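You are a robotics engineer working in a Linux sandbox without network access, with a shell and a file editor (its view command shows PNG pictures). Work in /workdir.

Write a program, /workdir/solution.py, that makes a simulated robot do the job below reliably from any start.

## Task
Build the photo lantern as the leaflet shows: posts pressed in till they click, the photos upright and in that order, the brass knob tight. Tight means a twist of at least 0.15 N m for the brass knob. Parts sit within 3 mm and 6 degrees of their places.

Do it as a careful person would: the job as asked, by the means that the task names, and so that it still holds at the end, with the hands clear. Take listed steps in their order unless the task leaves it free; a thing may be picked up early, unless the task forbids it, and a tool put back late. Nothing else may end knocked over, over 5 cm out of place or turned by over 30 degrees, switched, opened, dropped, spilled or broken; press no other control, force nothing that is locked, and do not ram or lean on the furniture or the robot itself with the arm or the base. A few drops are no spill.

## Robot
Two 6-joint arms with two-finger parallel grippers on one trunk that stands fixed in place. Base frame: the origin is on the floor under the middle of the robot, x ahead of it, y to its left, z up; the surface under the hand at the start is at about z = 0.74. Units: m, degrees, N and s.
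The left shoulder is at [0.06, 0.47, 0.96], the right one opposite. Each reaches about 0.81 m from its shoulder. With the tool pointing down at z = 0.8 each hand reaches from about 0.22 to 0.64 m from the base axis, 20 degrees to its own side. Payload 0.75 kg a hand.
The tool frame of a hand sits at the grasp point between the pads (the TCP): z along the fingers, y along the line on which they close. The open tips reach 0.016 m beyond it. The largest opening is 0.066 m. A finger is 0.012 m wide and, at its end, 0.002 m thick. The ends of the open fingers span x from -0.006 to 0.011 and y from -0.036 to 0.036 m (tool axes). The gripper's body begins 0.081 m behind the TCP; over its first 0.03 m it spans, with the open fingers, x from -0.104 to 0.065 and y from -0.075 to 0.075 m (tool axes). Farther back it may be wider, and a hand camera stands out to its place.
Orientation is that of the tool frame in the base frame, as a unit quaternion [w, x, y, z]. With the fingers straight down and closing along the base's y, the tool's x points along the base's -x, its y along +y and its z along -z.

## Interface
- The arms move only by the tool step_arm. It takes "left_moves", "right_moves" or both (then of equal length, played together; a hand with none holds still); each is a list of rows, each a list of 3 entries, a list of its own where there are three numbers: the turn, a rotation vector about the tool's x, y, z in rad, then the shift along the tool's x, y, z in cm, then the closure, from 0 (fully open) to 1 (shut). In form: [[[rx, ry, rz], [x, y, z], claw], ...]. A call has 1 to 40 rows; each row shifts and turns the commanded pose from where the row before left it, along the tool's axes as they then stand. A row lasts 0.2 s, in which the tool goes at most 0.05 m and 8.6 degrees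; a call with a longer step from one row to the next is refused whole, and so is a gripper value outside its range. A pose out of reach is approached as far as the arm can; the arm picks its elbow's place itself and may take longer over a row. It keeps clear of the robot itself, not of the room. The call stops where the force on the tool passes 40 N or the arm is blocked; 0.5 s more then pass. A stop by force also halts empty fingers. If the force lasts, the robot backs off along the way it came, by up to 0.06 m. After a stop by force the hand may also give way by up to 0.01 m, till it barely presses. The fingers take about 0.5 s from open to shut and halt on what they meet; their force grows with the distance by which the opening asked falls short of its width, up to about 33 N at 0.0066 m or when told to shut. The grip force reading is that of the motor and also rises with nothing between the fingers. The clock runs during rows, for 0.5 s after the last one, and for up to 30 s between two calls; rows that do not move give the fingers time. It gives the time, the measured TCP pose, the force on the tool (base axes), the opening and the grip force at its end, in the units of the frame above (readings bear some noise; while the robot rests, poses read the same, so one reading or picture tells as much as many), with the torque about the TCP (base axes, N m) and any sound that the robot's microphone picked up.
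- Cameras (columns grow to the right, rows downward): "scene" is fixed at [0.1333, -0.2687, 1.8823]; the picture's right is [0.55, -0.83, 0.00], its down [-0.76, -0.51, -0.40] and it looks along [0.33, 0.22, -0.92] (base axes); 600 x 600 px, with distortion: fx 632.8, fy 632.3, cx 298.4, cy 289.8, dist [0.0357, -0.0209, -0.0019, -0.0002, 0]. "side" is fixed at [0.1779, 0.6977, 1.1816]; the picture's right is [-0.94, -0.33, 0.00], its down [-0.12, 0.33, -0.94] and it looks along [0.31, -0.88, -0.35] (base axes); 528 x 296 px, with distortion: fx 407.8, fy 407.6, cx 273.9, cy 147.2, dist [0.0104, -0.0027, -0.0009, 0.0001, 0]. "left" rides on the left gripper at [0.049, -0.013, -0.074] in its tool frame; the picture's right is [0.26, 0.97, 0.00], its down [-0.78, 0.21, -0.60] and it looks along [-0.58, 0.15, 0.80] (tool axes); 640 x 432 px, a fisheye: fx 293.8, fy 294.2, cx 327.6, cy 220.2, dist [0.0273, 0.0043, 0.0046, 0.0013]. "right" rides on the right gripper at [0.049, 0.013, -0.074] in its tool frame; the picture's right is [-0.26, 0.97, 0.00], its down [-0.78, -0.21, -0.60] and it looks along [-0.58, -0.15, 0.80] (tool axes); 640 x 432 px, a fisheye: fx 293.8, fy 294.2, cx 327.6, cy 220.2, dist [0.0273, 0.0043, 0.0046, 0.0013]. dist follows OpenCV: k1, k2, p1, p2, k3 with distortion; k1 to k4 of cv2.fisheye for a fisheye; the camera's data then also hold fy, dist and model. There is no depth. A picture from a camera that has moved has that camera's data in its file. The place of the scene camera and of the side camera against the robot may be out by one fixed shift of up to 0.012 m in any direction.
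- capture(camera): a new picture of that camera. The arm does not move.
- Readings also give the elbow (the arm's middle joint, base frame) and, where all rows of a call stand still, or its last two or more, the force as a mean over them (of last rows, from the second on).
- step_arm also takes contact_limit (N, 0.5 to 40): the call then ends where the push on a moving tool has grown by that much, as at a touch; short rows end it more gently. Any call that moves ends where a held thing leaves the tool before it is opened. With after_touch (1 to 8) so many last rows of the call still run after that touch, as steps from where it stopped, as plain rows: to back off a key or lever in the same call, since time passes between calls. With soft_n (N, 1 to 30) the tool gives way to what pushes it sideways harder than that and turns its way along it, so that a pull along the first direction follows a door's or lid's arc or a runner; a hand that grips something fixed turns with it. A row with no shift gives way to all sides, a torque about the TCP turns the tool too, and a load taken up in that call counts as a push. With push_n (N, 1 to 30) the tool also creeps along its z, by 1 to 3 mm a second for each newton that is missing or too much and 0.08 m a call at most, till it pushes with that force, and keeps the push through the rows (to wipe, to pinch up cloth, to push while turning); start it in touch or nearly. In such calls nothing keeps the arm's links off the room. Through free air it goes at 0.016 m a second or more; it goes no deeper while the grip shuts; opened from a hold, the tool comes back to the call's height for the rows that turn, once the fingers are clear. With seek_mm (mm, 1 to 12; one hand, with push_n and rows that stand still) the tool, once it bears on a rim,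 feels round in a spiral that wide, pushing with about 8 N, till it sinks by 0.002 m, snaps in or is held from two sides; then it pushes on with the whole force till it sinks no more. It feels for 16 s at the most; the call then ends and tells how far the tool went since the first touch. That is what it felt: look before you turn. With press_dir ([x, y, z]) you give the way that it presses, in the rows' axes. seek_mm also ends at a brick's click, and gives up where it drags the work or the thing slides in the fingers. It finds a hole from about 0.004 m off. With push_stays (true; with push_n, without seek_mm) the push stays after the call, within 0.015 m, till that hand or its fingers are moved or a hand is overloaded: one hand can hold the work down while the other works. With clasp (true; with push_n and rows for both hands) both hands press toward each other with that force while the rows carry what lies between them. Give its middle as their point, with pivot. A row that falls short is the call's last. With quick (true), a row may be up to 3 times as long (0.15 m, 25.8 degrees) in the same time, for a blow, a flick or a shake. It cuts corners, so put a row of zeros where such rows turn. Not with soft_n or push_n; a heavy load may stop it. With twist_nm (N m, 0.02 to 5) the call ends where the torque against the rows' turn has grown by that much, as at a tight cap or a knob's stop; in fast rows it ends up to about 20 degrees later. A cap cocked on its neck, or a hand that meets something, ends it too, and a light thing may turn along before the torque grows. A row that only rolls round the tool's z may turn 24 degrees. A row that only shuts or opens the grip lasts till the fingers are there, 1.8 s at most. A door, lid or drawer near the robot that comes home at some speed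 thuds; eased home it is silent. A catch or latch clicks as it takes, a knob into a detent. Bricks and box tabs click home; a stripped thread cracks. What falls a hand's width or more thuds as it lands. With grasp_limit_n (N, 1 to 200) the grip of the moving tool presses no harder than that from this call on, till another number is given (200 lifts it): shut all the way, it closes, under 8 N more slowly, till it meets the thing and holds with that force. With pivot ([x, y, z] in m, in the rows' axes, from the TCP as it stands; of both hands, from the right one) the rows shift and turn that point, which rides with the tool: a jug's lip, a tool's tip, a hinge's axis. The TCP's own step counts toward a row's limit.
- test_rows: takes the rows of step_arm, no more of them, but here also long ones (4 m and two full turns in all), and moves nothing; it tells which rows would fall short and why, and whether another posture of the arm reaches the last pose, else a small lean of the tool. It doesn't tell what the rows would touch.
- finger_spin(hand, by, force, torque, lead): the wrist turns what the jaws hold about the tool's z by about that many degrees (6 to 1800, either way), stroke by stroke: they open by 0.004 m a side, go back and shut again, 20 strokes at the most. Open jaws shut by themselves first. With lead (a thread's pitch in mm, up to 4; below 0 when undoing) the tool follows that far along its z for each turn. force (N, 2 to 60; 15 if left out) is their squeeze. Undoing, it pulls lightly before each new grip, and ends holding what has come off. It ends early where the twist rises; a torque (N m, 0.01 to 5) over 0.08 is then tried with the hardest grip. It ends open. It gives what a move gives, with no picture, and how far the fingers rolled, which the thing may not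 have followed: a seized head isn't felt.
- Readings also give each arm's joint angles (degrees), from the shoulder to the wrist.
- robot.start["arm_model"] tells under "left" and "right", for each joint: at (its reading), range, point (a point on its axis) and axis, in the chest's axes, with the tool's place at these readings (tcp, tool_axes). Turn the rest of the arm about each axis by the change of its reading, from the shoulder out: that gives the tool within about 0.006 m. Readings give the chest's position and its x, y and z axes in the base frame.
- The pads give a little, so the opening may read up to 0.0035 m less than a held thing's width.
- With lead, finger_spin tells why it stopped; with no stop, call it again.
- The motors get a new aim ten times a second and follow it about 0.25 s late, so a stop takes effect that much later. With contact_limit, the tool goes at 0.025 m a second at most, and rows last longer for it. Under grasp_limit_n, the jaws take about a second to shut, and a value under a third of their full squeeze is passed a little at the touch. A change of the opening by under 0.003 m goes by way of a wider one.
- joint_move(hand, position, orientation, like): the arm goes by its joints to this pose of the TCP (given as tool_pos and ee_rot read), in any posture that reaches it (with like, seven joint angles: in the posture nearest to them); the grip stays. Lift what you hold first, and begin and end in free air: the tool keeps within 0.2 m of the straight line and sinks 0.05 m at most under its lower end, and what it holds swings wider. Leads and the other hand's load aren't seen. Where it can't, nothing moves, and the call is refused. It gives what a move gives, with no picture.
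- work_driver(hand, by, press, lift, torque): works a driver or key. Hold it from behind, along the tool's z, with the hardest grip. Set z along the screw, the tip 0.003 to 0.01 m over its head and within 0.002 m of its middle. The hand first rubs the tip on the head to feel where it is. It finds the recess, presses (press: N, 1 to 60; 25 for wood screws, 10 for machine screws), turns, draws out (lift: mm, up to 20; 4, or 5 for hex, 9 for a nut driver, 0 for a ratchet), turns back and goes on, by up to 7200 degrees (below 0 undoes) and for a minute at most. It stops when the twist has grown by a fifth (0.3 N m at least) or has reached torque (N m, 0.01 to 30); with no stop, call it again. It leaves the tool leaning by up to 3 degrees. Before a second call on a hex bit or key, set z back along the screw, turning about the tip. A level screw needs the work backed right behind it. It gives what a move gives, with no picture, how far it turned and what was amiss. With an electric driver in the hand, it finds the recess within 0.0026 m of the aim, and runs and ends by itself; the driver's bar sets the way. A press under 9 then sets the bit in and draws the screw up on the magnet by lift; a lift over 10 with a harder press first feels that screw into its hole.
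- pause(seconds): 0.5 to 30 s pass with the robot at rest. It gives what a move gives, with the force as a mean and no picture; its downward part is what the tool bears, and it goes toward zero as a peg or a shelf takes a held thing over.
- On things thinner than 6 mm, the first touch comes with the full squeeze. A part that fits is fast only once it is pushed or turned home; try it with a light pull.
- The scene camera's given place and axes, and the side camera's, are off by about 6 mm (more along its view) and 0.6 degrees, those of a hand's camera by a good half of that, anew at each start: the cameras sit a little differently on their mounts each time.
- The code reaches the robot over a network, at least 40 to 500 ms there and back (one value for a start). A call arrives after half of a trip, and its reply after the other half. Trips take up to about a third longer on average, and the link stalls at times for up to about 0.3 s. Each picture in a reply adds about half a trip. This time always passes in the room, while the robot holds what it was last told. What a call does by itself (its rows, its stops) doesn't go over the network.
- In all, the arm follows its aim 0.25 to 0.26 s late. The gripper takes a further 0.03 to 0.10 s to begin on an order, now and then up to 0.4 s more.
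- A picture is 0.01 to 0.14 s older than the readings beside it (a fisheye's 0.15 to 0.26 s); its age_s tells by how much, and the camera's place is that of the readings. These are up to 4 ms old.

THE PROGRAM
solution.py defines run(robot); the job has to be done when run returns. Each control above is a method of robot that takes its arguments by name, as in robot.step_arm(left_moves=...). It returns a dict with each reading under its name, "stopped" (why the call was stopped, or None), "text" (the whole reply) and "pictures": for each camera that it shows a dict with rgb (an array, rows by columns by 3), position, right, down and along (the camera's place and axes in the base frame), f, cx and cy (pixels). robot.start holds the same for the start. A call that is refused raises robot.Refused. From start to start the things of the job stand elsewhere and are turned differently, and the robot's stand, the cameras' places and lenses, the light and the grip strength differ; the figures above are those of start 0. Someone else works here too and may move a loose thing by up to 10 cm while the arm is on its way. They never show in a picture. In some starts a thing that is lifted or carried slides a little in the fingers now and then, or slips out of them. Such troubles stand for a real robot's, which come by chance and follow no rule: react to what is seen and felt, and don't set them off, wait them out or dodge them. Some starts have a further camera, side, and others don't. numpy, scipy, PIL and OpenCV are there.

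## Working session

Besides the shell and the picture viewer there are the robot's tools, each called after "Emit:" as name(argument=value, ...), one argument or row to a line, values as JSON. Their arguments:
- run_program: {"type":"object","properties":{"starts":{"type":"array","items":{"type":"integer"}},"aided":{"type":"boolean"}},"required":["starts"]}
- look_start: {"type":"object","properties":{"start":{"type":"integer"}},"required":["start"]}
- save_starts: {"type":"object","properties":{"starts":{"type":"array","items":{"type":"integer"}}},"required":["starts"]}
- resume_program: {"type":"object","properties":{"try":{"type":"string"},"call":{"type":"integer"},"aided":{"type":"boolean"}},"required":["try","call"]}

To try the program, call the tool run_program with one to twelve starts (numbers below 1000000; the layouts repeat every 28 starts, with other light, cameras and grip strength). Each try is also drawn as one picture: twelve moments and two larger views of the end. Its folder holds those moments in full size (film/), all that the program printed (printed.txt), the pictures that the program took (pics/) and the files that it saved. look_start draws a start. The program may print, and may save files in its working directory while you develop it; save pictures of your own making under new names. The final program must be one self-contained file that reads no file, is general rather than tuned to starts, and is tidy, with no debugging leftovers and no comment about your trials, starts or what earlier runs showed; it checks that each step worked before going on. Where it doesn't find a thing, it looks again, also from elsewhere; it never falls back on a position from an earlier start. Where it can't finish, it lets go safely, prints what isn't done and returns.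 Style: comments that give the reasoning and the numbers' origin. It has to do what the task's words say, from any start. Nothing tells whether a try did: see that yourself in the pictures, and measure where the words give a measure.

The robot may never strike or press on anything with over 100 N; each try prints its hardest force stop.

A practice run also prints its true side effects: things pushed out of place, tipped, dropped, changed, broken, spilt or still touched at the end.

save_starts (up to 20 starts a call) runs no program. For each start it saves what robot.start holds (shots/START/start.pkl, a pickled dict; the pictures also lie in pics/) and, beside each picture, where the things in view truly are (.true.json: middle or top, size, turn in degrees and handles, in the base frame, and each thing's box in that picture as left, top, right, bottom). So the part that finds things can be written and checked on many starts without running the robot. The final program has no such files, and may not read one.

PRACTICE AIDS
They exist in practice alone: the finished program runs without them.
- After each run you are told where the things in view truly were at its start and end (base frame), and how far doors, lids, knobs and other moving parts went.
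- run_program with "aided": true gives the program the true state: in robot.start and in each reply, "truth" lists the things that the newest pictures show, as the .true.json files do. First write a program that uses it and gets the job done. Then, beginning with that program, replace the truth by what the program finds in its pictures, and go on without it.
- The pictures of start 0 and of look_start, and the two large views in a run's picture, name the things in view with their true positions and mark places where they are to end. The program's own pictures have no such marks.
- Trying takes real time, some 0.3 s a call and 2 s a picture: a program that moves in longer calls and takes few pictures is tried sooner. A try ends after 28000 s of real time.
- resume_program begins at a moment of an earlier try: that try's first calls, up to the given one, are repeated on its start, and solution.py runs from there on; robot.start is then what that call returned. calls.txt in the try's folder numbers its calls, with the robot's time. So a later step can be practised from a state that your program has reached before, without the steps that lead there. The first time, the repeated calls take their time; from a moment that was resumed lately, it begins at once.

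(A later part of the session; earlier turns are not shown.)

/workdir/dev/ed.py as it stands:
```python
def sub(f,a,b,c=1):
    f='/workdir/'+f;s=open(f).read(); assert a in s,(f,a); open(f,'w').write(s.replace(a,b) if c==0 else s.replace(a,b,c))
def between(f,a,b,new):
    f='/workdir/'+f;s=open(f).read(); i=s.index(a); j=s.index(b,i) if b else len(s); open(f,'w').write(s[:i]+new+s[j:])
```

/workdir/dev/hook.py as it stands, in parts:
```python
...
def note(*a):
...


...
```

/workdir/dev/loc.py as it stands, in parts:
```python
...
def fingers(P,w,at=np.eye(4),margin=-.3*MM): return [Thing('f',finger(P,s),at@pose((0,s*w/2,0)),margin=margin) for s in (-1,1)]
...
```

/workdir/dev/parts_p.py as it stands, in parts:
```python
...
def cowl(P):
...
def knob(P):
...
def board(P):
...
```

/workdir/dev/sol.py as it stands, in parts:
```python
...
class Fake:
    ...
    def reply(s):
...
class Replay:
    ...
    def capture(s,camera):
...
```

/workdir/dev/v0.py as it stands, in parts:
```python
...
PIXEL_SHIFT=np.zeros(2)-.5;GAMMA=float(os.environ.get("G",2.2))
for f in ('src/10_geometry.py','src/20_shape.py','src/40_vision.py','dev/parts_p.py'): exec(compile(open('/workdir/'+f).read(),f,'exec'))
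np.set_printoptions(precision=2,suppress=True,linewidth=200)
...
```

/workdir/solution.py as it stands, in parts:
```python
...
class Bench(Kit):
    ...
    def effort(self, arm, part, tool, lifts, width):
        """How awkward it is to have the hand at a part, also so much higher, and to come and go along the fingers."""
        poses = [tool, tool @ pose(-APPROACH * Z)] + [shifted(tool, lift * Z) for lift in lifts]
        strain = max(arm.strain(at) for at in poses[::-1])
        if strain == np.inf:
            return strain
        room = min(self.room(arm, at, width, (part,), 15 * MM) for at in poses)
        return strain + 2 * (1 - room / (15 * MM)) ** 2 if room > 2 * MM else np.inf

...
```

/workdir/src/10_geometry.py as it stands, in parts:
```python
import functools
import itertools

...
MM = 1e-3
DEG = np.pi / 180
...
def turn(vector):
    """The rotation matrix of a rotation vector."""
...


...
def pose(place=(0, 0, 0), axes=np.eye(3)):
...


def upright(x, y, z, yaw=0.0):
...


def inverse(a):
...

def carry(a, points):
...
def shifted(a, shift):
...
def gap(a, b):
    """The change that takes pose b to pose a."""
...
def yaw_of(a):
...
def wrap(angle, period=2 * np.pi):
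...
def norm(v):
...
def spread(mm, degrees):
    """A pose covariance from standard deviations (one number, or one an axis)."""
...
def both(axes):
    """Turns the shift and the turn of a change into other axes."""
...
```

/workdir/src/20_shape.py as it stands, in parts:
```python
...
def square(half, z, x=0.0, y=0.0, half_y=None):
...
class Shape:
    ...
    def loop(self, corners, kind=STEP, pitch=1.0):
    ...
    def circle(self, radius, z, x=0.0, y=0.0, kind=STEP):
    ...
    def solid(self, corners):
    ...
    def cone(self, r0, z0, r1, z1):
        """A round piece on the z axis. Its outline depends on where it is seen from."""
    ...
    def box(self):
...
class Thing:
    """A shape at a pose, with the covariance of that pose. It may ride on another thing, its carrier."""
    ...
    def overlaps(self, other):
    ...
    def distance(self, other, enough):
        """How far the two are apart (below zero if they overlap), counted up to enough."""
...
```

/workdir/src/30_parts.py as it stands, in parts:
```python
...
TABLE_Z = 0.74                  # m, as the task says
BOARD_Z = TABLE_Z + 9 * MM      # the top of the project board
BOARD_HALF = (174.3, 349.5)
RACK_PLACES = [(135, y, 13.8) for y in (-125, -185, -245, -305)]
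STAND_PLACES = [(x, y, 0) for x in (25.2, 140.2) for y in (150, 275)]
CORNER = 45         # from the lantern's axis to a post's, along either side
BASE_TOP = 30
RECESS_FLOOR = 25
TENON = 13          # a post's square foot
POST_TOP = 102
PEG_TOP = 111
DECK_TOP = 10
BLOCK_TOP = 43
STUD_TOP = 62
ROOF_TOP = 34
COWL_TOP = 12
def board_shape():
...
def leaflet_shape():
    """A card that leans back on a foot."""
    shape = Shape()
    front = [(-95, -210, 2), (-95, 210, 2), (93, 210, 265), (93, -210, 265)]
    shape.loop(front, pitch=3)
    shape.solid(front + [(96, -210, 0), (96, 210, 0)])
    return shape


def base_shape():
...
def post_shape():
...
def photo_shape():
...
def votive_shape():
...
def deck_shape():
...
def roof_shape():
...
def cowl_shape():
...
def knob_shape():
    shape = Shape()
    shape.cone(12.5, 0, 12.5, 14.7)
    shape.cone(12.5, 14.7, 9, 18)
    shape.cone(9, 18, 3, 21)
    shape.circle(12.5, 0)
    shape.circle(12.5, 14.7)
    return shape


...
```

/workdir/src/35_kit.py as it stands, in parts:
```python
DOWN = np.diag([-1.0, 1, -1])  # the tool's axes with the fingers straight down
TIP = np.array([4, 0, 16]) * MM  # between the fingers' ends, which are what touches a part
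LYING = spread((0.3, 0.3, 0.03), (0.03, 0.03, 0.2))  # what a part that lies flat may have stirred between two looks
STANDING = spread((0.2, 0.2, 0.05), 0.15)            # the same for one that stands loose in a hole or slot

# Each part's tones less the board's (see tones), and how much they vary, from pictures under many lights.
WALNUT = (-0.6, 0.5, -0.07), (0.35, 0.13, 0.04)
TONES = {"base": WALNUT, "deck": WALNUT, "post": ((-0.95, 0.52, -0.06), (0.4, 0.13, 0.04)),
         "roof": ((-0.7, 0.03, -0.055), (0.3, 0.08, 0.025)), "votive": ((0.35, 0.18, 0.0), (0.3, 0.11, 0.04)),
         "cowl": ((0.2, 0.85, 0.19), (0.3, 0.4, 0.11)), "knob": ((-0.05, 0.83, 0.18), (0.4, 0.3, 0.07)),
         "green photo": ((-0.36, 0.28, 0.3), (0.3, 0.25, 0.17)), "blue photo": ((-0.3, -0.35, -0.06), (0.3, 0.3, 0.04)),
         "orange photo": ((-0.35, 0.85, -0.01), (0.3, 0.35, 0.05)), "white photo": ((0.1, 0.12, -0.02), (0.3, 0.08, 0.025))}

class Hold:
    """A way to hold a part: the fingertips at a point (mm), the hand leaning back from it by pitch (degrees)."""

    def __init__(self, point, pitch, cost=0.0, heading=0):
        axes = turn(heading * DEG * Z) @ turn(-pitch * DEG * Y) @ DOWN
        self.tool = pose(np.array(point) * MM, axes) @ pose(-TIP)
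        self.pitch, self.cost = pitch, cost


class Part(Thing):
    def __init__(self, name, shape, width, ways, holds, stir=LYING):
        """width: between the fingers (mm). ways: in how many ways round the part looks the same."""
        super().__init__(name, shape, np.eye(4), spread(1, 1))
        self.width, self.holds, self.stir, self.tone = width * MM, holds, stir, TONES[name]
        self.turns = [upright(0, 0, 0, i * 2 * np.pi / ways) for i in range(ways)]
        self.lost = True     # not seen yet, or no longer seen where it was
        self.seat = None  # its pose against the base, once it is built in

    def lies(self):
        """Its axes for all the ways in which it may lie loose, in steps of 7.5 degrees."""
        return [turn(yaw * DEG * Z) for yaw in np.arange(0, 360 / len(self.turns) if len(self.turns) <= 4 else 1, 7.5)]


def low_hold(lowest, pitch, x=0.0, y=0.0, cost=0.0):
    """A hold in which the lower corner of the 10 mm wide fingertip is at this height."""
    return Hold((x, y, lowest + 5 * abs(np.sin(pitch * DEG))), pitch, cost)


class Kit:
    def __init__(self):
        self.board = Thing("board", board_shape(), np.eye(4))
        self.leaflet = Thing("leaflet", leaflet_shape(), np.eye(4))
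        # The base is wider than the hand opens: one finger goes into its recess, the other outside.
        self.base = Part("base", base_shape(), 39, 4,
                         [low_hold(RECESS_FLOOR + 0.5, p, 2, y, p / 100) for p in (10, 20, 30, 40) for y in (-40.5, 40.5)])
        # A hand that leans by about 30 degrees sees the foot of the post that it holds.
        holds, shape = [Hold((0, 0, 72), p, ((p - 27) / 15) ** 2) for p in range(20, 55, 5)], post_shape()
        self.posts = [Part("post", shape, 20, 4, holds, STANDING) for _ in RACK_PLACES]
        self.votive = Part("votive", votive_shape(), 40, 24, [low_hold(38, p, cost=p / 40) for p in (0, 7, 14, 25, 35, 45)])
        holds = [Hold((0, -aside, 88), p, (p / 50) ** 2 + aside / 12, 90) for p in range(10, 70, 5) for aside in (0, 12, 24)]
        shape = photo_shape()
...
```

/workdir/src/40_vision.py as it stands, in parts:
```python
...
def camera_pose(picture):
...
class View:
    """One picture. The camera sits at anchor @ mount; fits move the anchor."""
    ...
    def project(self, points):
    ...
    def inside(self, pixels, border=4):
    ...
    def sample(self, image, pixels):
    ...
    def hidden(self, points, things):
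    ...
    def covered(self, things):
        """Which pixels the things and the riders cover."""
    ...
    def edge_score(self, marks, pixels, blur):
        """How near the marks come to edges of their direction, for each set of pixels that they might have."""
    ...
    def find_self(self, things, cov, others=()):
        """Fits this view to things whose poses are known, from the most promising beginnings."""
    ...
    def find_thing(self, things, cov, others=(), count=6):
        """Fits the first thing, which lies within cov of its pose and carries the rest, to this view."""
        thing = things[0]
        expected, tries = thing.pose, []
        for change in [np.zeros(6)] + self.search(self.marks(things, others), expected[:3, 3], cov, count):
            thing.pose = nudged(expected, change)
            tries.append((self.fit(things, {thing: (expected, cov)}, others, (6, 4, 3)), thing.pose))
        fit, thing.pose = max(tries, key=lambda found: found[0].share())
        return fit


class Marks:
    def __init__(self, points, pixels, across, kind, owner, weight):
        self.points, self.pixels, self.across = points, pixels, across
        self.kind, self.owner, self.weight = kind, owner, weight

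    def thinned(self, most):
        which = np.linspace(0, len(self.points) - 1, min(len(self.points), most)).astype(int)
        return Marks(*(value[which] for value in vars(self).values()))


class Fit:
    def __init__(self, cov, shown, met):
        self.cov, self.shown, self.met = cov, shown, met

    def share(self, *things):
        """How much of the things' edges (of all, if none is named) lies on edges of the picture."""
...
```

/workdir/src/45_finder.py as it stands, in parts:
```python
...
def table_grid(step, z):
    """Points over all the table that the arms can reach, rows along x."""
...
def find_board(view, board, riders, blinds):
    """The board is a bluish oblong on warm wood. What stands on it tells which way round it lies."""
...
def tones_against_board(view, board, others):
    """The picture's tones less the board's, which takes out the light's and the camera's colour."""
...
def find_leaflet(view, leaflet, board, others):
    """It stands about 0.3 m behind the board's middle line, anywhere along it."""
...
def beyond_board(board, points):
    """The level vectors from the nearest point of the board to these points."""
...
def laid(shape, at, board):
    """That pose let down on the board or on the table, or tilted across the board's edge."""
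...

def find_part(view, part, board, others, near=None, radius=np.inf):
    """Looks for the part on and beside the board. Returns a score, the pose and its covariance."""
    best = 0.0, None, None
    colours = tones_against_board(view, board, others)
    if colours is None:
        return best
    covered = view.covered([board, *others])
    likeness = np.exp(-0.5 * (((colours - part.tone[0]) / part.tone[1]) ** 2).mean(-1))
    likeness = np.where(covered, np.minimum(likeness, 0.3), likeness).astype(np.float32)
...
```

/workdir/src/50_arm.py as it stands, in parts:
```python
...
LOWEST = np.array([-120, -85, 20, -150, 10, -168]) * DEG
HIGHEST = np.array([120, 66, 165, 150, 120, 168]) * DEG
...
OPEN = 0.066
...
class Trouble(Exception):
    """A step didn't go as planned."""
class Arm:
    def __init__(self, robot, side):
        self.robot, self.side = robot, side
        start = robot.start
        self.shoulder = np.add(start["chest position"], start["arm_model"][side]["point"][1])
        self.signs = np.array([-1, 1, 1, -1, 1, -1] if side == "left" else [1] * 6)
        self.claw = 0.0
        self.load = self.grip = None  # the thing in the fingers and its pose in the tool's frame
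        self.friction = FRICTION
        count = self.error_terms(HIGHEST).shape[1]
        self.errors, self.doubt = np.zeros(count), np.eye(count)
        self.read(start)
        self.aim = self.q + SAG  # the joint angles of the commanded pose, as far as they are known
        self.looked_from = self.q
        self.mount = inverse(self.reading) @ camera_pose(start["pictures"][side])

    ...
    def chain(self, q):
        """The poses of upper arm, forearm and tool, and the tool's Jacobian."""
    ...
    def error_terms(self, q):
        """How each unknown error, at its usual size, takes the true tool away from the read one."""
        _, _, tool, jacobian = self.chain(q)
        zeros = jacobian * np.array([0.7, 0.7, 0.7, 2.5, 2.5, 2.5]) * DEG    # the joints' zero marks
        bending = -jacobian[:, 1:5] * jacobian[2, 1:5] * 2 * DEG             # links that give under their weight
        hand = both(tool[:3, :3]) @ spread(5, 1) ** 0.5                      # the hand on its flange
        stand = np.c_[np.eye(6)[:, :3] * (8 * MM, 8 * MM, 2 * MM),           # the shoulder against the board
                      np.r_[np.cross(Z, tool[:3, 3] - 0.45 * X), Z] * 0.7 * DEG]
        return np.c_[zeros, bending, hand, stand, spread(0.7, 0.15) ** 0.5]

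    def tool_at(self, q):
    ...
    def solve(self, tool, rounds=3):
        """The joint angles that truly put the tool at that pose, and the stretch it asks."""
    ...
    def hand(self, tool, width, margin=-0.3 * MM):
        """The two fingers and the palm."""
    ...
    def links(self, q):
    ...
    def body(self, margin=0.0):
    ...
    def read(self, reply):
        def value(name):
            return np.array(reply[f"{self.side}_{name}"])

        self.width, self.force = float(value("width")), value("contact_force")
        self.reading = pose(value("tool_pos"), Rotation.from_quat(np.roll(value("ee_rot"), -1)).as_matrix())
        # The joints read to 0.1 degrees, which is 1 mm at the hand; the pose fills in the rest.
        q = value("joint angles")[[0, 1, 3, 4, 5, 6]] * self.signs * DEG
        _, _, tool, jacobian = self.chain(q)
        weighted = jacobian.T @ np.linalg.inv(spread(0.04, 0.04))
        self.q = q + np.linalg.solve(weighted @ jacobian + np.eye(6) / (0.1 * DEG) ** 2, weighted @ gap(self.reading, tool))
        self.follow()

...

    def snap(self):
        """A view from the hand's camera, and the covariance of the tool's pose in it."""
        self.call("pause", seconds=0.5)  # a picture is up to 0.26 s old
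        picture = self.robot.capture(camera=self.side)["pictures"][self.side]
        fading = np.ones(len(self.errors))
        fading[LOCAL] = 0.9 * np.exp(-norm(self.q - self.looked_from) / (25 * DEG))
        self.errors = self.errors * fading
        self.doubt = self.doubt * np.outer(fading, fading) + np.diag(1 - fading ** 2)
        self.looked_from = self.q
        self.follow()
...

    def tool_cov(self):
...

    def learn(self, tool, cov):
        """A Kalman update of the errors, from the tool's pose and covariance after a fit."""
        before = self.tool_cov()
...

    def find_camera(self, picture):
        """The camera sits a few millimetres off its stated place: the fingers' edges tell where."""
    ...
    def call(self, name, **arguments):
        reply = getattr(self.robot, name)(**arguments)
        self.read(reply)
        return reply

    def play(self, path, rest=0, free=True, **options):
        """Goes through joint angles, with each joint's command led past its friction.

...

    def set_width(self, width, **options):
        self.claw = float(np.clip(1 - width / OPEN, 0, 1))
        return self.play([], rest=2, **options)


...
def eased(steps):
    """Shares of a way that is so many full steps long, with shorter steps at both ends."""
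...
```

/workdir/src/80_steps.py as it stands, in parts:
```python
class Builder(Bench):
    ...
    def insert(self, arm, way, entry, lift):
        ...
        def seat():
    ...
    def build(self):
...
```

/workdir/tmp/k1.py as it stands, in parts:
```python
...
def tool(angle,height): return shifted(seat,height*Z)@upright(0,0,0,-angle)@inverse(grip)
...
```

```bash
cd /workdir && cp -r src tmp/src_v1 && export OMP_NUM_THREADS=1 && python3 - <<'EOF'
import sys; sys.path.insert(0,'dev')
from ed import *
sub('src/10_geometry.py','import functools\n','import contextlib\nimport functools\n')
sub('src/30_parts.py','''    front = [(-95, -210, 2), (-95, 210, 2), (93, 210, 265), (93, -210, 265)]
    shape.loop(front, pitch=3)
    shape.solid(front + [(96, -210, 0), (96, 210, 0)])''','''    front = [(-95, -210, 10), (-95, 210, 10), (60, 210, 265), (60, -210, 265)]
    shape.loop(front, pitch=3)
    shape.solid(front + square(97, 0, half_y=210))''')
sub('src/30_parts.py','''    shape.cone(12.5, 0, 12.5, 14.7)
    shape.cone(12.5, 14.7, 9, 18)
    shape.cone(9, 18, 3, 21)
    shape.circle(12.5, 0)
    shape.circle(12.5, 14.7)''','''    shape.cone(12.8, 0, 12.8, 14.7)
    shape.cone(12.8, 14.7, 9, 18)
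    shape.cone(9, 18, 3, 21)
    shape.circle(12.8, 0)
    shape.circle(12.8, 14.7)''')

between('src/35_kit.py','class Hold:',None,'''class Hold:
    """A way to hold a part: the fingertips at a point (mm), the hand leaning back from it by pitch (degrees).

    A hold in which the hand would meet the posts lets go short (mm) of the seat.
    """

    def __init__(self, point, pitch, cost=0.0, heading=0, short=0):
        axes = turn(heading * DEG * Z) @ turn(-pitch * DEG * Y) @ DOWN
        self.tool = pose(np.array(point) * MM, axes) @ pose(-TIP)
        self.pitch, self.cost, self.short = pitch, cost, short * MM


def low_hold(lowest, pitch, x=0.0, y=0.0):
    """A hold in which the lower corner of the 10 mm wide fingertip is at this height."""
    return Hold((x, y, lowest + 5 * abs(np.sin(pitch * DEG))), pitch, pitch / 60)


class Part(Thing):
    def __init__(self, name, shape, width, ways, holds, level=0, entry=0, clear=0):
        """width: between the fingers. ways: in how many ways round it looks the same. level: its seat's height.

        It first meets the lantern at entry over its seat, and can come in from the side at clear. All in mm.
        """
        super().__init__(name, shape, np.eye(4), spread(1, 1))
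        self.width, self.entry, self.clear = width * MM, entry * MM, clear * MM
        self.holds = self.fitting_holds = holds
        self.turns = [upright(0, 0, 0, i * 2 * np.pi / ways) for i in range(ways)]
        self.seat = pose(level * MM * Z)  # its pose against the base when built in
        self.tone, self.stir, self.faint = TONES[name], LYING, SEEN
        self.lost = True    # not seen yet, or no longer seen where it was
        self.source = None  # where it was last taken from

    def lies(self):
        """Its axes for all the ways in which it may lie loose, in steps of 7.5 degrees."""
        return [turn(yaw * DEG * Z) for yaw in np.arange(0, 360 / len(self.turns) if len(self.turns) <= 4 else 1, 7.5)]


class Kit:
    def __init__(self):
        self.board = Thing("board", board_shape(), np.eye(4))
        self.leaflet = Thing("leaflet", leaflet_shape(), np.eye(4))
        leans = range(0, 51, 10)
        # The base is wider than the hand opens: one finger goes into its recess, the other outside.
        self.base = Part("base", base_shape(), 39, 4,
                         [low_hold(RECESS_FLOOR + 0.5, p, 2, y) for p in leans[1:5] for y in (-40.5, 40.5)])
        # A hand that leans by about 30 degrees sees the foot of the post that it holds.
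        holds, shape = [Hold((0, 0, 72), p, ((p - 27) / 15) ** 2) for p in range(20, 55, 5)], post_shape()
        self.posts = [Part("post", shape, 20, 4, holds, BASE_TOP, TENON, TENON + 15) for _ in RACK_PLACES]
        holds = [low_hold(38, p) for p in (0, 7, 14, 25, 35, 45)]
        self.votive = Part("votive", votive_shape(), 40, 24, holds, RECESS_FLOOR, BASE_TOP - RECESS_FLOOR, PEG_TOP + 16)
        holds = [Hold((0, -aside, 88), p, (p / 50) ** 2 + aside / 12 + short / 10, 90, short)
                 for aside, short, pitches in ((0, 0, range(10, 46, 7)), (12, 20, (45, 55, 65)), (24, 20, (55, 65)))
                 for p in pitches]
        shape = photo_shape()
        self.photos = [Part(colour + " photo", shape, 4, 2, holds, BASE_TOP, POST_TOP, PEG_TOP + 12)
                       for colour in ("green", "blue", "orange", "white")]  # in the leaflet's order
        level = BASE_TOP + POST_TOP
        holds = [Hold((0, 0, 27), p, p / 60) for p in leans[:-1]]
        self.deck = Part("deck", deck_shape(), 20, 4, holds, level, PEG_TOP - POST_TOP, 25)
        level, stud = level + DECK_TOP, STUD_TOP - DECK_TOP  # how far the stud still stands out
        holds = [low_hold(24, p) for p in leans[:-1]]
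        self.roof = Part("roof", roof_shape(), 38, 4, holds, level, BLOCK_TOP - DECK_TOP, stud + 14)
        level, stud = level + ROOF_TOP, stud - ROOF_TOP
        self.cowl = Part("cowl", cowl_shape(), 50.5, 24, [low_hold(1.5, p) for p in leans], level, stud, stud + 14)
        level, stud = level + COWL_TOP, stud - COWL_TOP
        self.knob = Part("knob", knob_shape(), 25, 24, [low_hold(4, p) for p in leans], level, stud, stud + 14)
        self.knob.fitting_holds = self.knob.holds[:1]  # only an upright hand can roll it round

        for part in self.posts + self.photos:
            part.stir = STANDING
        self.cowl.faint = self.knob.faint = 0.24  # polished brass has soft edges
        self.parts = [self.base, *self.posts, self.votive, *self.photos, self.deck, self.roof, self.cowl, self.knob]
        self.strewn = [self.deck, self.roof, self.cowl, self.knob, self.votive]  # these have no stand or rack

    def give_seats(self, corners, first_side):
        """The photos follow each other anticlockwise, seen from above."""
        for post, corner in zip(self.posts, corners):
            post.seat = pose(corner)
        for i, photo in enumerate(self.photos):
            photo.seat = SIDES[(first_side + i) % 4]
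''')
sub('src/35_kit.py','''
# Each part's tones''','''SEEN = 0.33  # the share of a thing's edges that a picture meets: 0.5 to 0.8 where it is, under 0.3 where it isn't
SIDES = [upright(0, 0, 0, i * 90 * DEG) @ pose((CORNER * MM, 0, BASE_TOP * MM)) for i in range(4)]

# Each part's tones''')

# vision
sub('src/40_vision.py','''        fit, thing.pose = max(tries, key=lambda found: found[0].share())
        return fit

''','''        fit, thing.pose = max(tries, key=lambda found: found[0].share())
        return fit

    def track(self, things, stirred, moved, others):
        """Follows a thing that has most likely only stirred, but may have moved (two covariances)."""
        thing, best = things[0], None
        expected = thing.pose
        for change in (stirred, moved, 6 * moved):
            thing.pose = expected
            fit = self.find_thing(things, thing.cov + change, others, 4)
            if not best or fit.share() > best[0].share() + 0.05:
                best = fit, thing.pose
            elif best[0].share() > 0.45:
                break
        fit, thing.pose = best
        return fit

''')

# finder
between('src/45_finder.py','def find_part(',None,'''def likeness(colours, part):
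    return np.exp(-0.5 * (((colours - part.tone[0]) / part.tone[1]) ** 2).mean(-1))


def find_part(view, part, board, others, likely=()):
    """Looks for the part at likely poses, and all over and round the board. Returns a score and the pose."""
    best = 0.0, None
    colours = tones_against_board(view, board, others)
    if colours is None:
        return best
    alike = likeness(colours, part)
    alike = np.where(view.covered([board, *others]), np.minimum(alike, 0.3), alike)

    def colour_score(points):
        pixels = view.project(points)
        flat = pixels.reshape(-1, 2).astype(int).clip(0, np.array(alike.shape[::-1]) - 1)
        return (alike[flat[:, 1], flat[:, 0]].reshape(pixels.shape[:-1]) * view.inside(pixels)).mean(-1)

    # Cells of 10 mm are sifted by colour, and those that pass are searched for edges in steps of 2.5 mm.
    cells = table_grid(10 * MM, BOARD_Z).reshape(-1, 3)
    out = norm(beyond_board(board, cells))
    cells[out > 0, 2] = TABLE_Z
    cells = cells[(out < 0.22) & view.inside(view.project(cells))]
    fine = np.array(list(itertools.product((-3.75, -1.25, 1.25, 3.75), repeat=2))) @ (X, Y) * MM
    guesses = []
    for axes in part.lies():
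        rise = -(part.shape.skin @ axes[2]).min() * Z
        colour = colour_score(cells[:, None] + rise + part.shape.core @ axes.T)
        passed = np.flatnonzero(colour > max(0.2, 0.6 * colour.max(initial=0)))
        tiles = np.floor(cells[passed, :2] / 0.06) @ (1, 1000)
        for tile in np.unique(tiles):
            chosen = passed[tiles == tile]
            middle = cells[chosen].mean(0) + rise
            marks = view.marks([part.at(pose(middle, axes))], spacing=2).thinned(60)
            places = (cells[chosen, None] + rise + fine).reshape(-1, 3)
            pixels = view.project(marks.points + (places - middle)[:, None])
            score = view.edge_score(marks, pixels, 2) * np.repeat(colour[chosen], len(fine)) ** 0.5
            guesses.append((score.max(), pose(places[score.argmax()], axes)))
    guesses = [at for _, at in sorted(guesses, key=lambda guess: -guess[0])[:10]]
    for number, at in enumerate([*likely, *guesses]):
        stand_in = part.at(at)
        for _ in range(2):
            if number >= len(likely):
                stand_in.pose = laid(part.shape, pose(stand_in.pose[:3, 3], at[:3, :3]), board)
            fit = view.fit([stand_in], {stand_in: (stand_in.pose, loosely(stand_in.pose))}, [board, *others], (6, 3))
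        score = fit.share() * colour_score(carry(stand_in.pose, part.shape.core)) ** 0.5
        if score > best[0] and (number < len(likely) or not any(stand_in.overlaps(other) for other in (board, *others))):
            best = score, stand_in.pose
    return best


def loosely(at):
    """The covariance of a pose that is only roughly known. What lies level stays level."""
    level = abs(at[2, :3]).max() > np.cos(1.5 * DEG)
    return spread((4, 4, 0.1), (0.1, 0.1, 5)) if level else spread((4, 4, 1), (2, 2, 5))


def find_lantern(view, things, others):
    """Looks for the base, with what is built on it, round its last place. Returns a score and the pose."""
    base, tries = things[0], []
    last = base.pose
    for yaw in np.arange(-45, 45, 15) * DEG:
        base.pose = upright(*last[:2, 3], BOARD_Z, yaw_of(last) + yaw)
        tries.append((view.find_thing(things, spread((40, 40, 0.1), (0.1, 0.1, 4)), others, 3).share(), base.pose))
    base.pose = last
    return max(tries, key=lambda found: found[0])


def name_photos(views, photos, board, others):
    """The frames differ only in colour: swaps their poses, so that each photo stands where its colour is."""
    votes = np.zeros((len(photos),) * 2)
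    for view in views:
        colours = tones_against_board(view, board, others)
        for i, frame in enumerate(photos):
            points = carry(frame.pose, frame.shape.core)
            points = points[view.inside(view.project(points))]
            points = points[~view.hidden(points, [other for other in others if other is not frame])]
            if len(points) and colours is not None:
                seen = view.sample(colours, view.project(points)[None])
                votes[:, i] += [likeness(seen, photo).sum() for photo in photos]
    order = max(itertools.permutations(range(len(photos))), key=lambda order: np.trace(votes[:, order]))
    for photo, at in zip(photos, [photos[i].pose for i in order]):
        photo.pose = at
''')

# arm
sub('src/50_arm.py','(8 * MM, 8 * MM, 2 * MM),           #','(13 * MM, 13 * MM, 2 * MM),         #')
sub('src/50_arm.py','''        self.width, self.force = float(value("width")), value("contact_force")''','''        self.width, self.force, self.torque = float(value("width")), value("contact_force"), value("torque")''')
sub('src/50_arm.py','''    def snap(self):''','''    def grips(self, part):
        """Whether the opening fits the part; the pads give by about 1 mm."""
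        return abs(self.width + MM - part.width) < min(0.4 * part.width, 4 * MM)

    def snap(self):''')
sub('src/50_arm.py','''    def learn(self, tool, cov):''','''    def unsure(self):
        """About how far the tool may be from where it is thought to be."""
        return np.trace(self.tool_cov()[:3, :3]) ** 0.5

    def forget(self):
        self.doubt = 0.75 * self.doubt + 0.25 * np.eye(len(self.doubt))

    def learn(self, tool, cov):''')
sub('src/50_arm.py','''        self.read(reply)
        return reply

    def play''','''        self.read(reply)
        self.clicked = self.clicked or "snap" in reply["text"].partition("heard")[2]
        return reply

    def play''')
sub('src/50_arm.py','''        self.claw = 0.0
''','''        self.claw, self.clicked = 0.0, False
''')
sub('src/50_arm.py','''    def set_width(self, width, **options):
        self.claw = float(np.clip(1 - width / OPEN, 0, 1))
        return self.play([], rest=2, **options)
''','''    def relax(self):
        """Brings the command back to where the hand is, so that it presses on nothing."""
        self.play([self.q], free=False)

    def set_width(self, width):
        self.claw = float(np.clip(1 - width / OPEN, 0, 1))
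        self.play([], rest=2)
''')
EOF
cat > src/60_bench.py <<'EOF'


# ---------------------------------------------------------------------------
# The bench: where everything is, and free ways between things
# ---------------------------------------------------------------------------

ROOM = 25 * MM      # kept free round a travelling hand; the soft arm strays about half as far
APPROACH = 50 * MM  # the hand comes and goes this far along its fingers
LIFT = 28 * MM      # twice the depth of the rack and the stands
PARK = 0.32, 0.70, 1.03  # beside the shoulder, out of the scene camera's sight of the board
LOOKOUTS = (0.30, 0.40, 1.03), (0.28, 0.12, 1.05), (0.46, 0.30, 1.05)  # y counts toward the arm's own side


class Bench(Kit):
    def __init__(self, robot):
        super().__init__()
        self.robot = robot
        self.arms = self.right, self.left = Arm(robot, "right"), Arm(robot, "left")
        self.scene = camera_pose(robot.start["pictures"]["scene"])
        for arm in self.arms:
            arm.find_camera(robot.start["pictures"][arm.side])

    def other(self, arm):
        return self.left if arm is self.right else self.right

    def resting(self):
        return [part for part in self.parts if part not in (self.left.load, self.right.load)]

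    def group(self, part):
        return [part, *(other for other in self.parts if other.carrier is part)]

    # -- Seeing

    def look(self, arm, wanted=None):
        """Takes a picture with this hand, and brings the hand's pose and the parts' up to date.

        A part that isn't where it was is marked as lost. The wanted one has to be there.
        """
        view, cov = arm.snap()
        view.riders = arm.hand(np.eye(4), arm.width, 1.2 * MM)[:2]
        blinds = self.other(arm).body(3 * MM)
        things = [self.board, *(part for part in self.resting() if not (part.carrier or part).lost)]
        if arm.load:
            self.check_grip(view, arm, things)
        if arm.unsure() > 2.5 * MM:
            view.find_self(things, cov, blinds)
        priors = {part: (part.pose, part.cov + part.stir) for part in things[1:] if not part.carrier}
        fit = view.fit(things, {view: (arm.tool, cov), **priors}, blinds, (8, 4, 3))
        note_fit(fit)
        if max(fit.share(), fit.share(self.board) - 0.05) < SEEN:
            for part, (at, _) in priors.items():
                part.pose, part.lost = at, part is wanted
            arm.forget()
            raise Trouble(f"the {arm.side} hand's picture doesn't show what it should")
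        arm.learn(view.anchor, fit.cov[view])
        for part, (at, _) in priors.items():
            group, found = self.group(part), fit
            shown = sum(fit.shown[thing] for thing in group)
            if part is wanted or (shown > 40 and fit.share(*group) < 0.4):
                others = [thing for thing in things if thing not in group] + blinds
                found = view.track(group, part.stir, loosely(part.pose), others)
                part.lost = found.share() < part.faint
                note_fit(found, part)
            if part.lost:
                part.pose = at
            elif shown > 8:
                part.cov = found.cov[part]
        if wanted and wanted.lost:
            raise Trouble(f"the {wanted.name} isn't where it was")
        return view

    @staticmethod
    def check_grip(view, arm, things):
        """Finds the held part in the fingers. It can slide along their pads, and swing between them."""
        load, axes = arm.load, arm.tool[:3, :3]
        swing = np.r_[np.cross(axes[:, 1], load.pose[:3, 3] - carry(arm.tool, TIP)), axes[:, 1]]
        slips = np.c_[both(axes)[:, [0, 2]] * 3 * MM, swing * 4 * DEG]
        found = view.track([load], spread(0.3, 0.15), slips @ slips.T + spread(0.5, 0.5), things)
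        note_fit(found, load)
        if found.share() > load.faint:
            load.cov, arm.grip = found.cov[load], inverse(arm.tool) @ load.pose
        load.pose = arm.tool @ arm.grip
        view.riders.append(load.at(arm.grip, 2 * MM))

    def scene_view(self):
        for arm in self.arms:
            self.park(arm)
        return View(self.robot.capture(camera="scene")["pictures"]["scene"], self.scene)

    def views(self, scene):
        """One view of the table after another: the scene camera's, then the hands' from several places."""
        yield scene or self.scene_view()
        for place, arm in itertools.product(LOOKOUTS, self.arms):
            if not arm.load:
                if place is not LOOKOUTS[0]:
                    self.park(self.other(arm))
                self.park(arm, place)
                with contextlib.suppress(Trouble):
                    yield self.look(arm)

    def search(self, scene=None):
        """Looks for all lost parts, from as many places as it takes. Returns the views."""
        found = {part: (0.0, None) for part in (self.base, *self.posts, *self.photos, *self.strewn) if part.lost}

        def accept(part, least):
            if part.lost and found[part][0] > least:
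                part.pose, part.lost = found[part][1], False
                part.cov = loosely(part.pose) / 4 + part.stir

        views = []
        for view in self.views(scene):
            views.append(view)
            for part in [part for part in found if part.lost]:
                others = [self.leaflet, *(other for other in self.parts if not (other.carrier or other).lost)]
                if len(self.group(part)) > 1:
                    now = find_lantern(view, self.group(part), [self.board, *others])
                else:
                    now = find_part(view, part, self.board, others, [part.pose])
                note("   found", part.name, round(now[0], 2), now[1] is not None and (now[1][:3, 3] / MM).round())
                found[part] = max(found[part], now, key=lambda both: both[0])
                accept(part, part.faint + 0.07)
            if not any(part.lost for part in found) and all(arm.unsure() < 20 * MM for arm in self.arms):
                break
        for part in found:  # a doubtful find is tested from close by before the hand closes
            accept(part, 0.2)
        return views

    def survey(self):
        """Finds the board, which sets the frame for everything else, and then the parts."""
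        stands = [pose(np.array(place) * MM) for place in RACK_PLACES]
        stands += [pose(np.array(place) * MM, turn(-3 * DEG * Y)) for place in STAND_PLACES]  # photos lean a little
        standing = self.posts + self.photos
        for part, at in zip(standing, stands):
            part.carrier, part.own, part.lost = self.board, at, False
        view = self.scene_view()
        blinds = self.left.body(10 * MM) + self.right.body(10 * MM)
        if find_board(view, self.board, standing, blinds) < 0.25:
            self.board.pose = np.eye(4)
            raise Trouble("the project board isn't in sight")
        self.scene = view.anchor
        find_leaflet(view, self.leaflet, self.board, standing + blinds)
        for part in standing:
            part.carrier, part.own = None, part.pose
            part.cov = spread((0.4, 0.4, 0.2), 1) if part in self.posts else spread((0.5, 1, 0.2), (0.2, 1, 0.5))
        name_photos(self.search(view), self.photos, self.board, self.parts)

    # -- Moving

    def room(self, arm, tool, width, without=(), enough=ROOM, q=None):
        """The least distance from the hand at this pose, or from what it holds, to anything else.

        With the joint angles q, the forearm, the other arm and the board's top count too.
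        """
        movers = arm.hand(tool, width) + ([arm.load.at(tool @ arm.grip)] if arm.load not in (None, *without) else [])
        obstacles = [thing for thing in (self.board, self.leaflet, *self.resting()) if thing not in without]
        least = enough
        if q is not None:
            other = self.other(arm)
            movers.append(arm.links(q)[1])
            obstacles += other.body() + ([other.load] if other.load else [])
            least = min(least, *(carry(m.pose, m.shape.skin)[:, 2].min() - BOARD_Z for m in movers))
        for mover, obstacle in itertools.product(movers, obstacles):
            least = mover.distance(obstacle, least) if least > 0 else least
        return least

    def height(self, thing):
        """Of the thing's lowest point over the board or the table."""
        skin = carry(thing.pose, thing.shape.skin)
        return (skin[:, 2] - np.where(norm(beyond_board(self.board, skin)) < 3 * MM, BOARD_Z, TABLE_Z)).min()

    def travel(self, arm, tool, width=None):
        """Takes the hand to a pose, as high over the table as it must."""
        wide = arm.width if width is None else max(arm.width, width)
        ends = [arm.tool, tool]
        rooms = [self.room(arm, end, wide, q=arm.solve(end)[0]) for end in ends]
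        best = -np.inf, None
        for rise, back in ((None, 0), (0, 0), (0.04, 0), (0.08, 0), (0.04, 0.08), (0.13, 0), (0.08, 0.16),
                           (0.13, 0.08), (0.2, 0.05), (0.27, 0.1)):
            stations = [arm.q]
            for end in ends if rise is not None else ():
                inward = (arm.shoulder - end[:3, 3]) * (1, 1, 0)
                lift = max(ends[0][2, 3], ends[1][2, 3]) + rise - end[2, 3]
                over = shifted(end, lift * Z + back * inward / norm(inward))
                stations.append(np.clip(arm.solve(over)[0], LOWEST, HIGHEST))
            path = self.through(arm, stations + [arm.solve(tool)[0]])
            spare = 0.0
            for q in path:
                at = arm.tool_at(q)
                wanted = min(ROOM, *(r - 2 * MM + 0.15 * norm(at[:3, 3] - end[:3, 3]) for r, end in zip(rooms, ends)))
                spare = min(spare, self.room(arm, at, wide, enough=max(wanted, MM), q=q) - wanted)
                if spare < best[0]:
                    break
            if spare > best[0]:
                best = spare, path
            if spare >= 0:
                break
        note("   travel", arm.side, rise, back, round(best[0], 4), len(best[1]), np.round(rooms, 3))
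        if best[0] < -ROOM / 2:
            raise Trouble("no free way")
        if width is not None:
            arm.claw = 1 - width / OPEN
        arm.play(best[1], rest=1)

    @staticmethod
    def through(arm, stations):
        """Rows' joint angles through the stations: 30 mm or 7 degrees a row."""
        fine = np.concatenate([np.linspace(a, b, 8) for a, b in zip(stations, stations[1:])])
        tools = [arm.chain(q)[2] for q in fine]
        steps = np.array([gap(a, b) for a, b in zip(tools[1:], tools)])
        way = np.cumsum(np.r_[0, np.maximum(norm(steps[:, :3]) / 0.03, norm(steps[:, 3:]) / (7 * DEG))])
        return np.array([np.interp(eased(way[-1]) * way[-1], way, joint) for joint in fine.T]).T

    def park(self, arm, place=PARK):
        aside = pose(np.multiply(place, (1, np.sign(arm.shoulder[1]), 1)), DOWN)
        if norm(gap(aside, arm.tool)[:3]) > 0.05:
            self.travel(arm, aside)
EOF
cat > src/70_plan.py <<'EOF'


# ---------------------------------------------------------------------------
# Planning: which hand holds a part how, where to build, and where to put a part aside
# ---------------------------------------------------------------------------

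LOOSE = 8 * MM  # the fingers open this much wider than a part to let go of it


def opening(part):
    return min(OPEN, part.width + 22 * MM)


class Planner(Bench):
    def effort(self, arm, part, tool, lifts, width):
        """How awkward it is to have the hand at a part, also so much higher, and to come and go along the fingers."""
        poses = [tool, tool @ pose(-APPROACH * Z)] + [shifted(tool, lift * Z) for lift in lifts]
        strain = 0.0
        for at in poses[::-1]:
            strain = max(strain, arm.strain(at))
            if strain == np.inf:
                return strain
        *fingers, palm = arm.hand(tool, width)
        if min(map(self.height, fingers)) < 0.5 * MM or self.height(palm) < 6 * MM:
            return np.inf
        room = min(self.room(arm, at, width, (part,), 15 * MM) for at in poses)
        return strain + 2 * (1 - room / (15 * MM)) ** 2 if room > 2 * MM else np.inf

    def best_way(self, arm, part, at, tool, lift, width):
        """The effort and the turn of the best way round for a part at that pose, with the tool so against it."""
        return min(((self.effort(arm, part, at @ way @ tool, [lift], width), way) for way in part.turns),
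                   key=lambda choice: choice[0])

    def lift_for(self, part):
        """How far the part has to rise before it can go sideways."""
        over = (inverse(self.base.pose @ part.seat) @ part.pose)[:3, 3]
        return max(LIFT, part.clear - over[2]) if norm(over[:2]) < 20 * MM else LIFT

    def choose(self, part, place=None, lift=LIFT, holds=None):
        """The cost, arm, hold and way round to take the part up and, if given, to bring it to a place."""
        best = np.inf, None, None, None
        for arm, hold in itertools.product(self.arms, holds or part.holds):
            if hold.cost < best[0]:
                cost, way = self.best_way(arm, part, part.pose, hold.tool, self.lift_for(part), opening(part))
                cost += hold.cost
                if place is not None and cost < best[0]:
                    end = shifted(place, hold.short * Z)
                    cost += self.best_way(arm, part, end, hold.tool, lift - hold.short, part.width + LOOSE)[0]
                if cost < best[0]:
                    best = cost, arm, hold, way
        return best

    def choose_fitting(self, part):
        return self.choose(part, self.base.pose @ part.seat, part.clear, part.fitting_holds)

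    @contextlib.contextmanager
    def when_due(self, part, spot):
        """Imagines the bench at this part's turn, with the lantern at that spot."""
        kept = [other.own for other in self.parts]
        for earlier in self.parts[:self.parts.index(part)]:
            earlier.pose = spot @ earlier.seat
        try:
            yield
        finally:
            for other, own in zip(self.parts, kept):
                other.own = own

    def free_place(self, part, path, useful=True):
        """The cost and pose of a place to put the part down, clear of the base along its path.

        From a useful place it can be built in when its turn comes.
        """
        others = [self.board, self.leaflet, *(other for other in self.resting() if other is not part)]
        others += [self.base.at(at) for at in path]
        half = part.shape.box[1][0] + 8 * MM
        places = []
        # On the board, or in line with it within 0.15 m of its ends, where loose parts lie anyway.
        for x, y in itertools.product(np.arange(-0.15, 0.151, 0.025), np.arange(-0.5, 0.501, 0.025)):
            if abs(x) + half < BOARD_HALF[0] * MM and abs(abs(y) - BOARD_HALF[1] * MM) > half:
                at = laid(part.shape, self.board.pose @ pose((x, y, 0)), self.board)
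                room = min(part.at(at).distance(other, 40 * MM) for other in others)
                if room > 15 * MM:
                    strain = min(arm.strain(shifted(at, 0.06 * Z) @ part.holds[0].tool) for arm in self.arms)
                    places.append((strain + 2 * norm(gap(at, part.pose)[:2]) - room / (40 * MM), at))
        best = []
        for cost, at in sorted(places, key=lambda place: place[0])[:60]:
            cost += self.carrying_cost(part, at)
            if useful and cost < np.inf:
                with self.when_due(part, path[-1]):
                    part.pose = at
                    cost += self.choose_fitting(part)[0]
            best += [(cost, at)] * int(cost < np.inf)
            if len(best) > 3:
                break
        if not best:
            raise Trouble(f"no place to put the {part.name} down")
        return min(best, key=lambda place: place[0])[1]

    def carrying_cost(self, part, place):
        for arm in self.arms:
            if arm.load is part:
                return self.best_way(arm, part, place, inverse(arm.grip), LIFT, part.width + LOOSE)[0]
        return self.choose(part, place)[0]

    # -- Where to build. Both hands reach over the lantern only in a small patch in front of the robot.

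    def spots(self):
        """Poses for the base with their costs, and on which side the first photo goes there; the best first."""
        holds = list(itertools.product(self.arms, self.photos[0].holds))
        takes = np.array([[hold.cost + self.best_way(arm, photo, photo.pose, hold.tool, LIFT, opening(photo))[0]
                           for arm, hold in holds] for photo in self.photos])
        holds = [both for both, costs in zip(holds, takes.T) if costs.min() < np.inf]
        takes = takes[:, takes.min(0) < np.inf]
        nearest = self.board.pose[0, 3] - (BOARD_HALF[0] - 66) * MM
        spots = []
        for x, y in itertools.product(max(nearest, 0.32) + np.arange(5) * 0.012, np.arange(-0.09, 0.091, 0.015)):
            top = upright(x, y, BOARD_Z + self.knob.clear + 10 * MM) @ self.knob.seat @ self.knob.holds[0].tool
            screwing = min(arm.strain(top) + 2 * (arm.shoulder[1] * self.knob.pose[1, 3] < 0) for arm in self.arms)
            for yaw in np.arange(-45, 45, 7.5) * DEG if screwing < np.inf else ():
                spot = upright(x, y, BOARD_Z, yaw)
                if norm(beyond_board(self.board, carry(spot, np.array(square(62, 0)) * MM))).max() == 0:
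                    spots.append((*self.photo_cost(spot, holds, takes), screwing, spot))
        return sorted(((cost + screwing, side, spot) for cost, side, screwing, spot in spots if cost < np.inf),
                      key=lambda spot: spot[0])

    def photo_cost(self, spot, holds, takes):
        """The cost of putting in all photos with the base there, and the best side for the first."""
        photo = self.photos[0]
        gives = np.array([[min(arm.strain(shifted(spot, photo.clear * Z) @ side @ way @ hold.tool) for way in photo.turns)
                           for arm, hold in holds] for side in SIDES])
        costs = [(takes + np.roll(gives, -first, 0)).min(1, initial=np.inf).sum() for first in range(4)]
        return min(costs), np.argmin(costs)

    def slide_to(self, spot):
        """The cost, the base's poses and the parts in the way, for the best way to slide the base to the spot."""
        start = np.r_[self.base.pose[:2, 3], BOARD_Z, yaw_of(self.base.pose)]
        change = np.r_[spot[:3, 3], yaw_of(spot)] - start
        change[3] = wrap(change[3], 90 * DEG)
        count = int((norm(change[:2]) + 0.08 * abs(change[3])) / 0.03) + 2
        best = np.inf, None, None
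        for (x, y), yaw in itertools.product(((0.5, 0.5), (0, 1), (1, 0)), (0.5, 0, 1)):
            via = start + change * (x, y, 0, yaw)
            path = [upright(*at) for at in (*np.linspace(start, via, count), *np.linspace(via, start + change, count)[1:])]

            def meets(thing):
                wanted = min(12 * MM, self.base.distance(thing, 15 * MM) - 3 * MM)
                return any(self.base.at(at).distance(thing, wanted) < wanted for at in path)

            if not any(map(meets, (self.board, *self.posts, *self.photos))):
                blockers = [part for part in self.strewn if meets(part)]
                cost = 2.5 * len(blockers) + 0.1 * abs(x - y)
                if cost < best[0]:
                    best = cost, path, blockers
        return best

    def sliding_hold(self, path):
        """The cost, arm, hold and way round to slide the base along the path."""
        best = np.inf, None, None, None
        for arm, hold, way in itertools.product(self.arms, self.base.holds, self.base.turns):
            cost = hold.cost
            for at in (path[-1], *path[:-1:2]):
                if cost < best[0]:
                    cost = max(cost, hold.cost + self.effort(arm, self.base, at @ way @ hold.tool, (), opening(self.base)))
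            if cost < best[0]:
                best = cost, arm, hold, way
        return best
EOF
```

```text
(no output)
```

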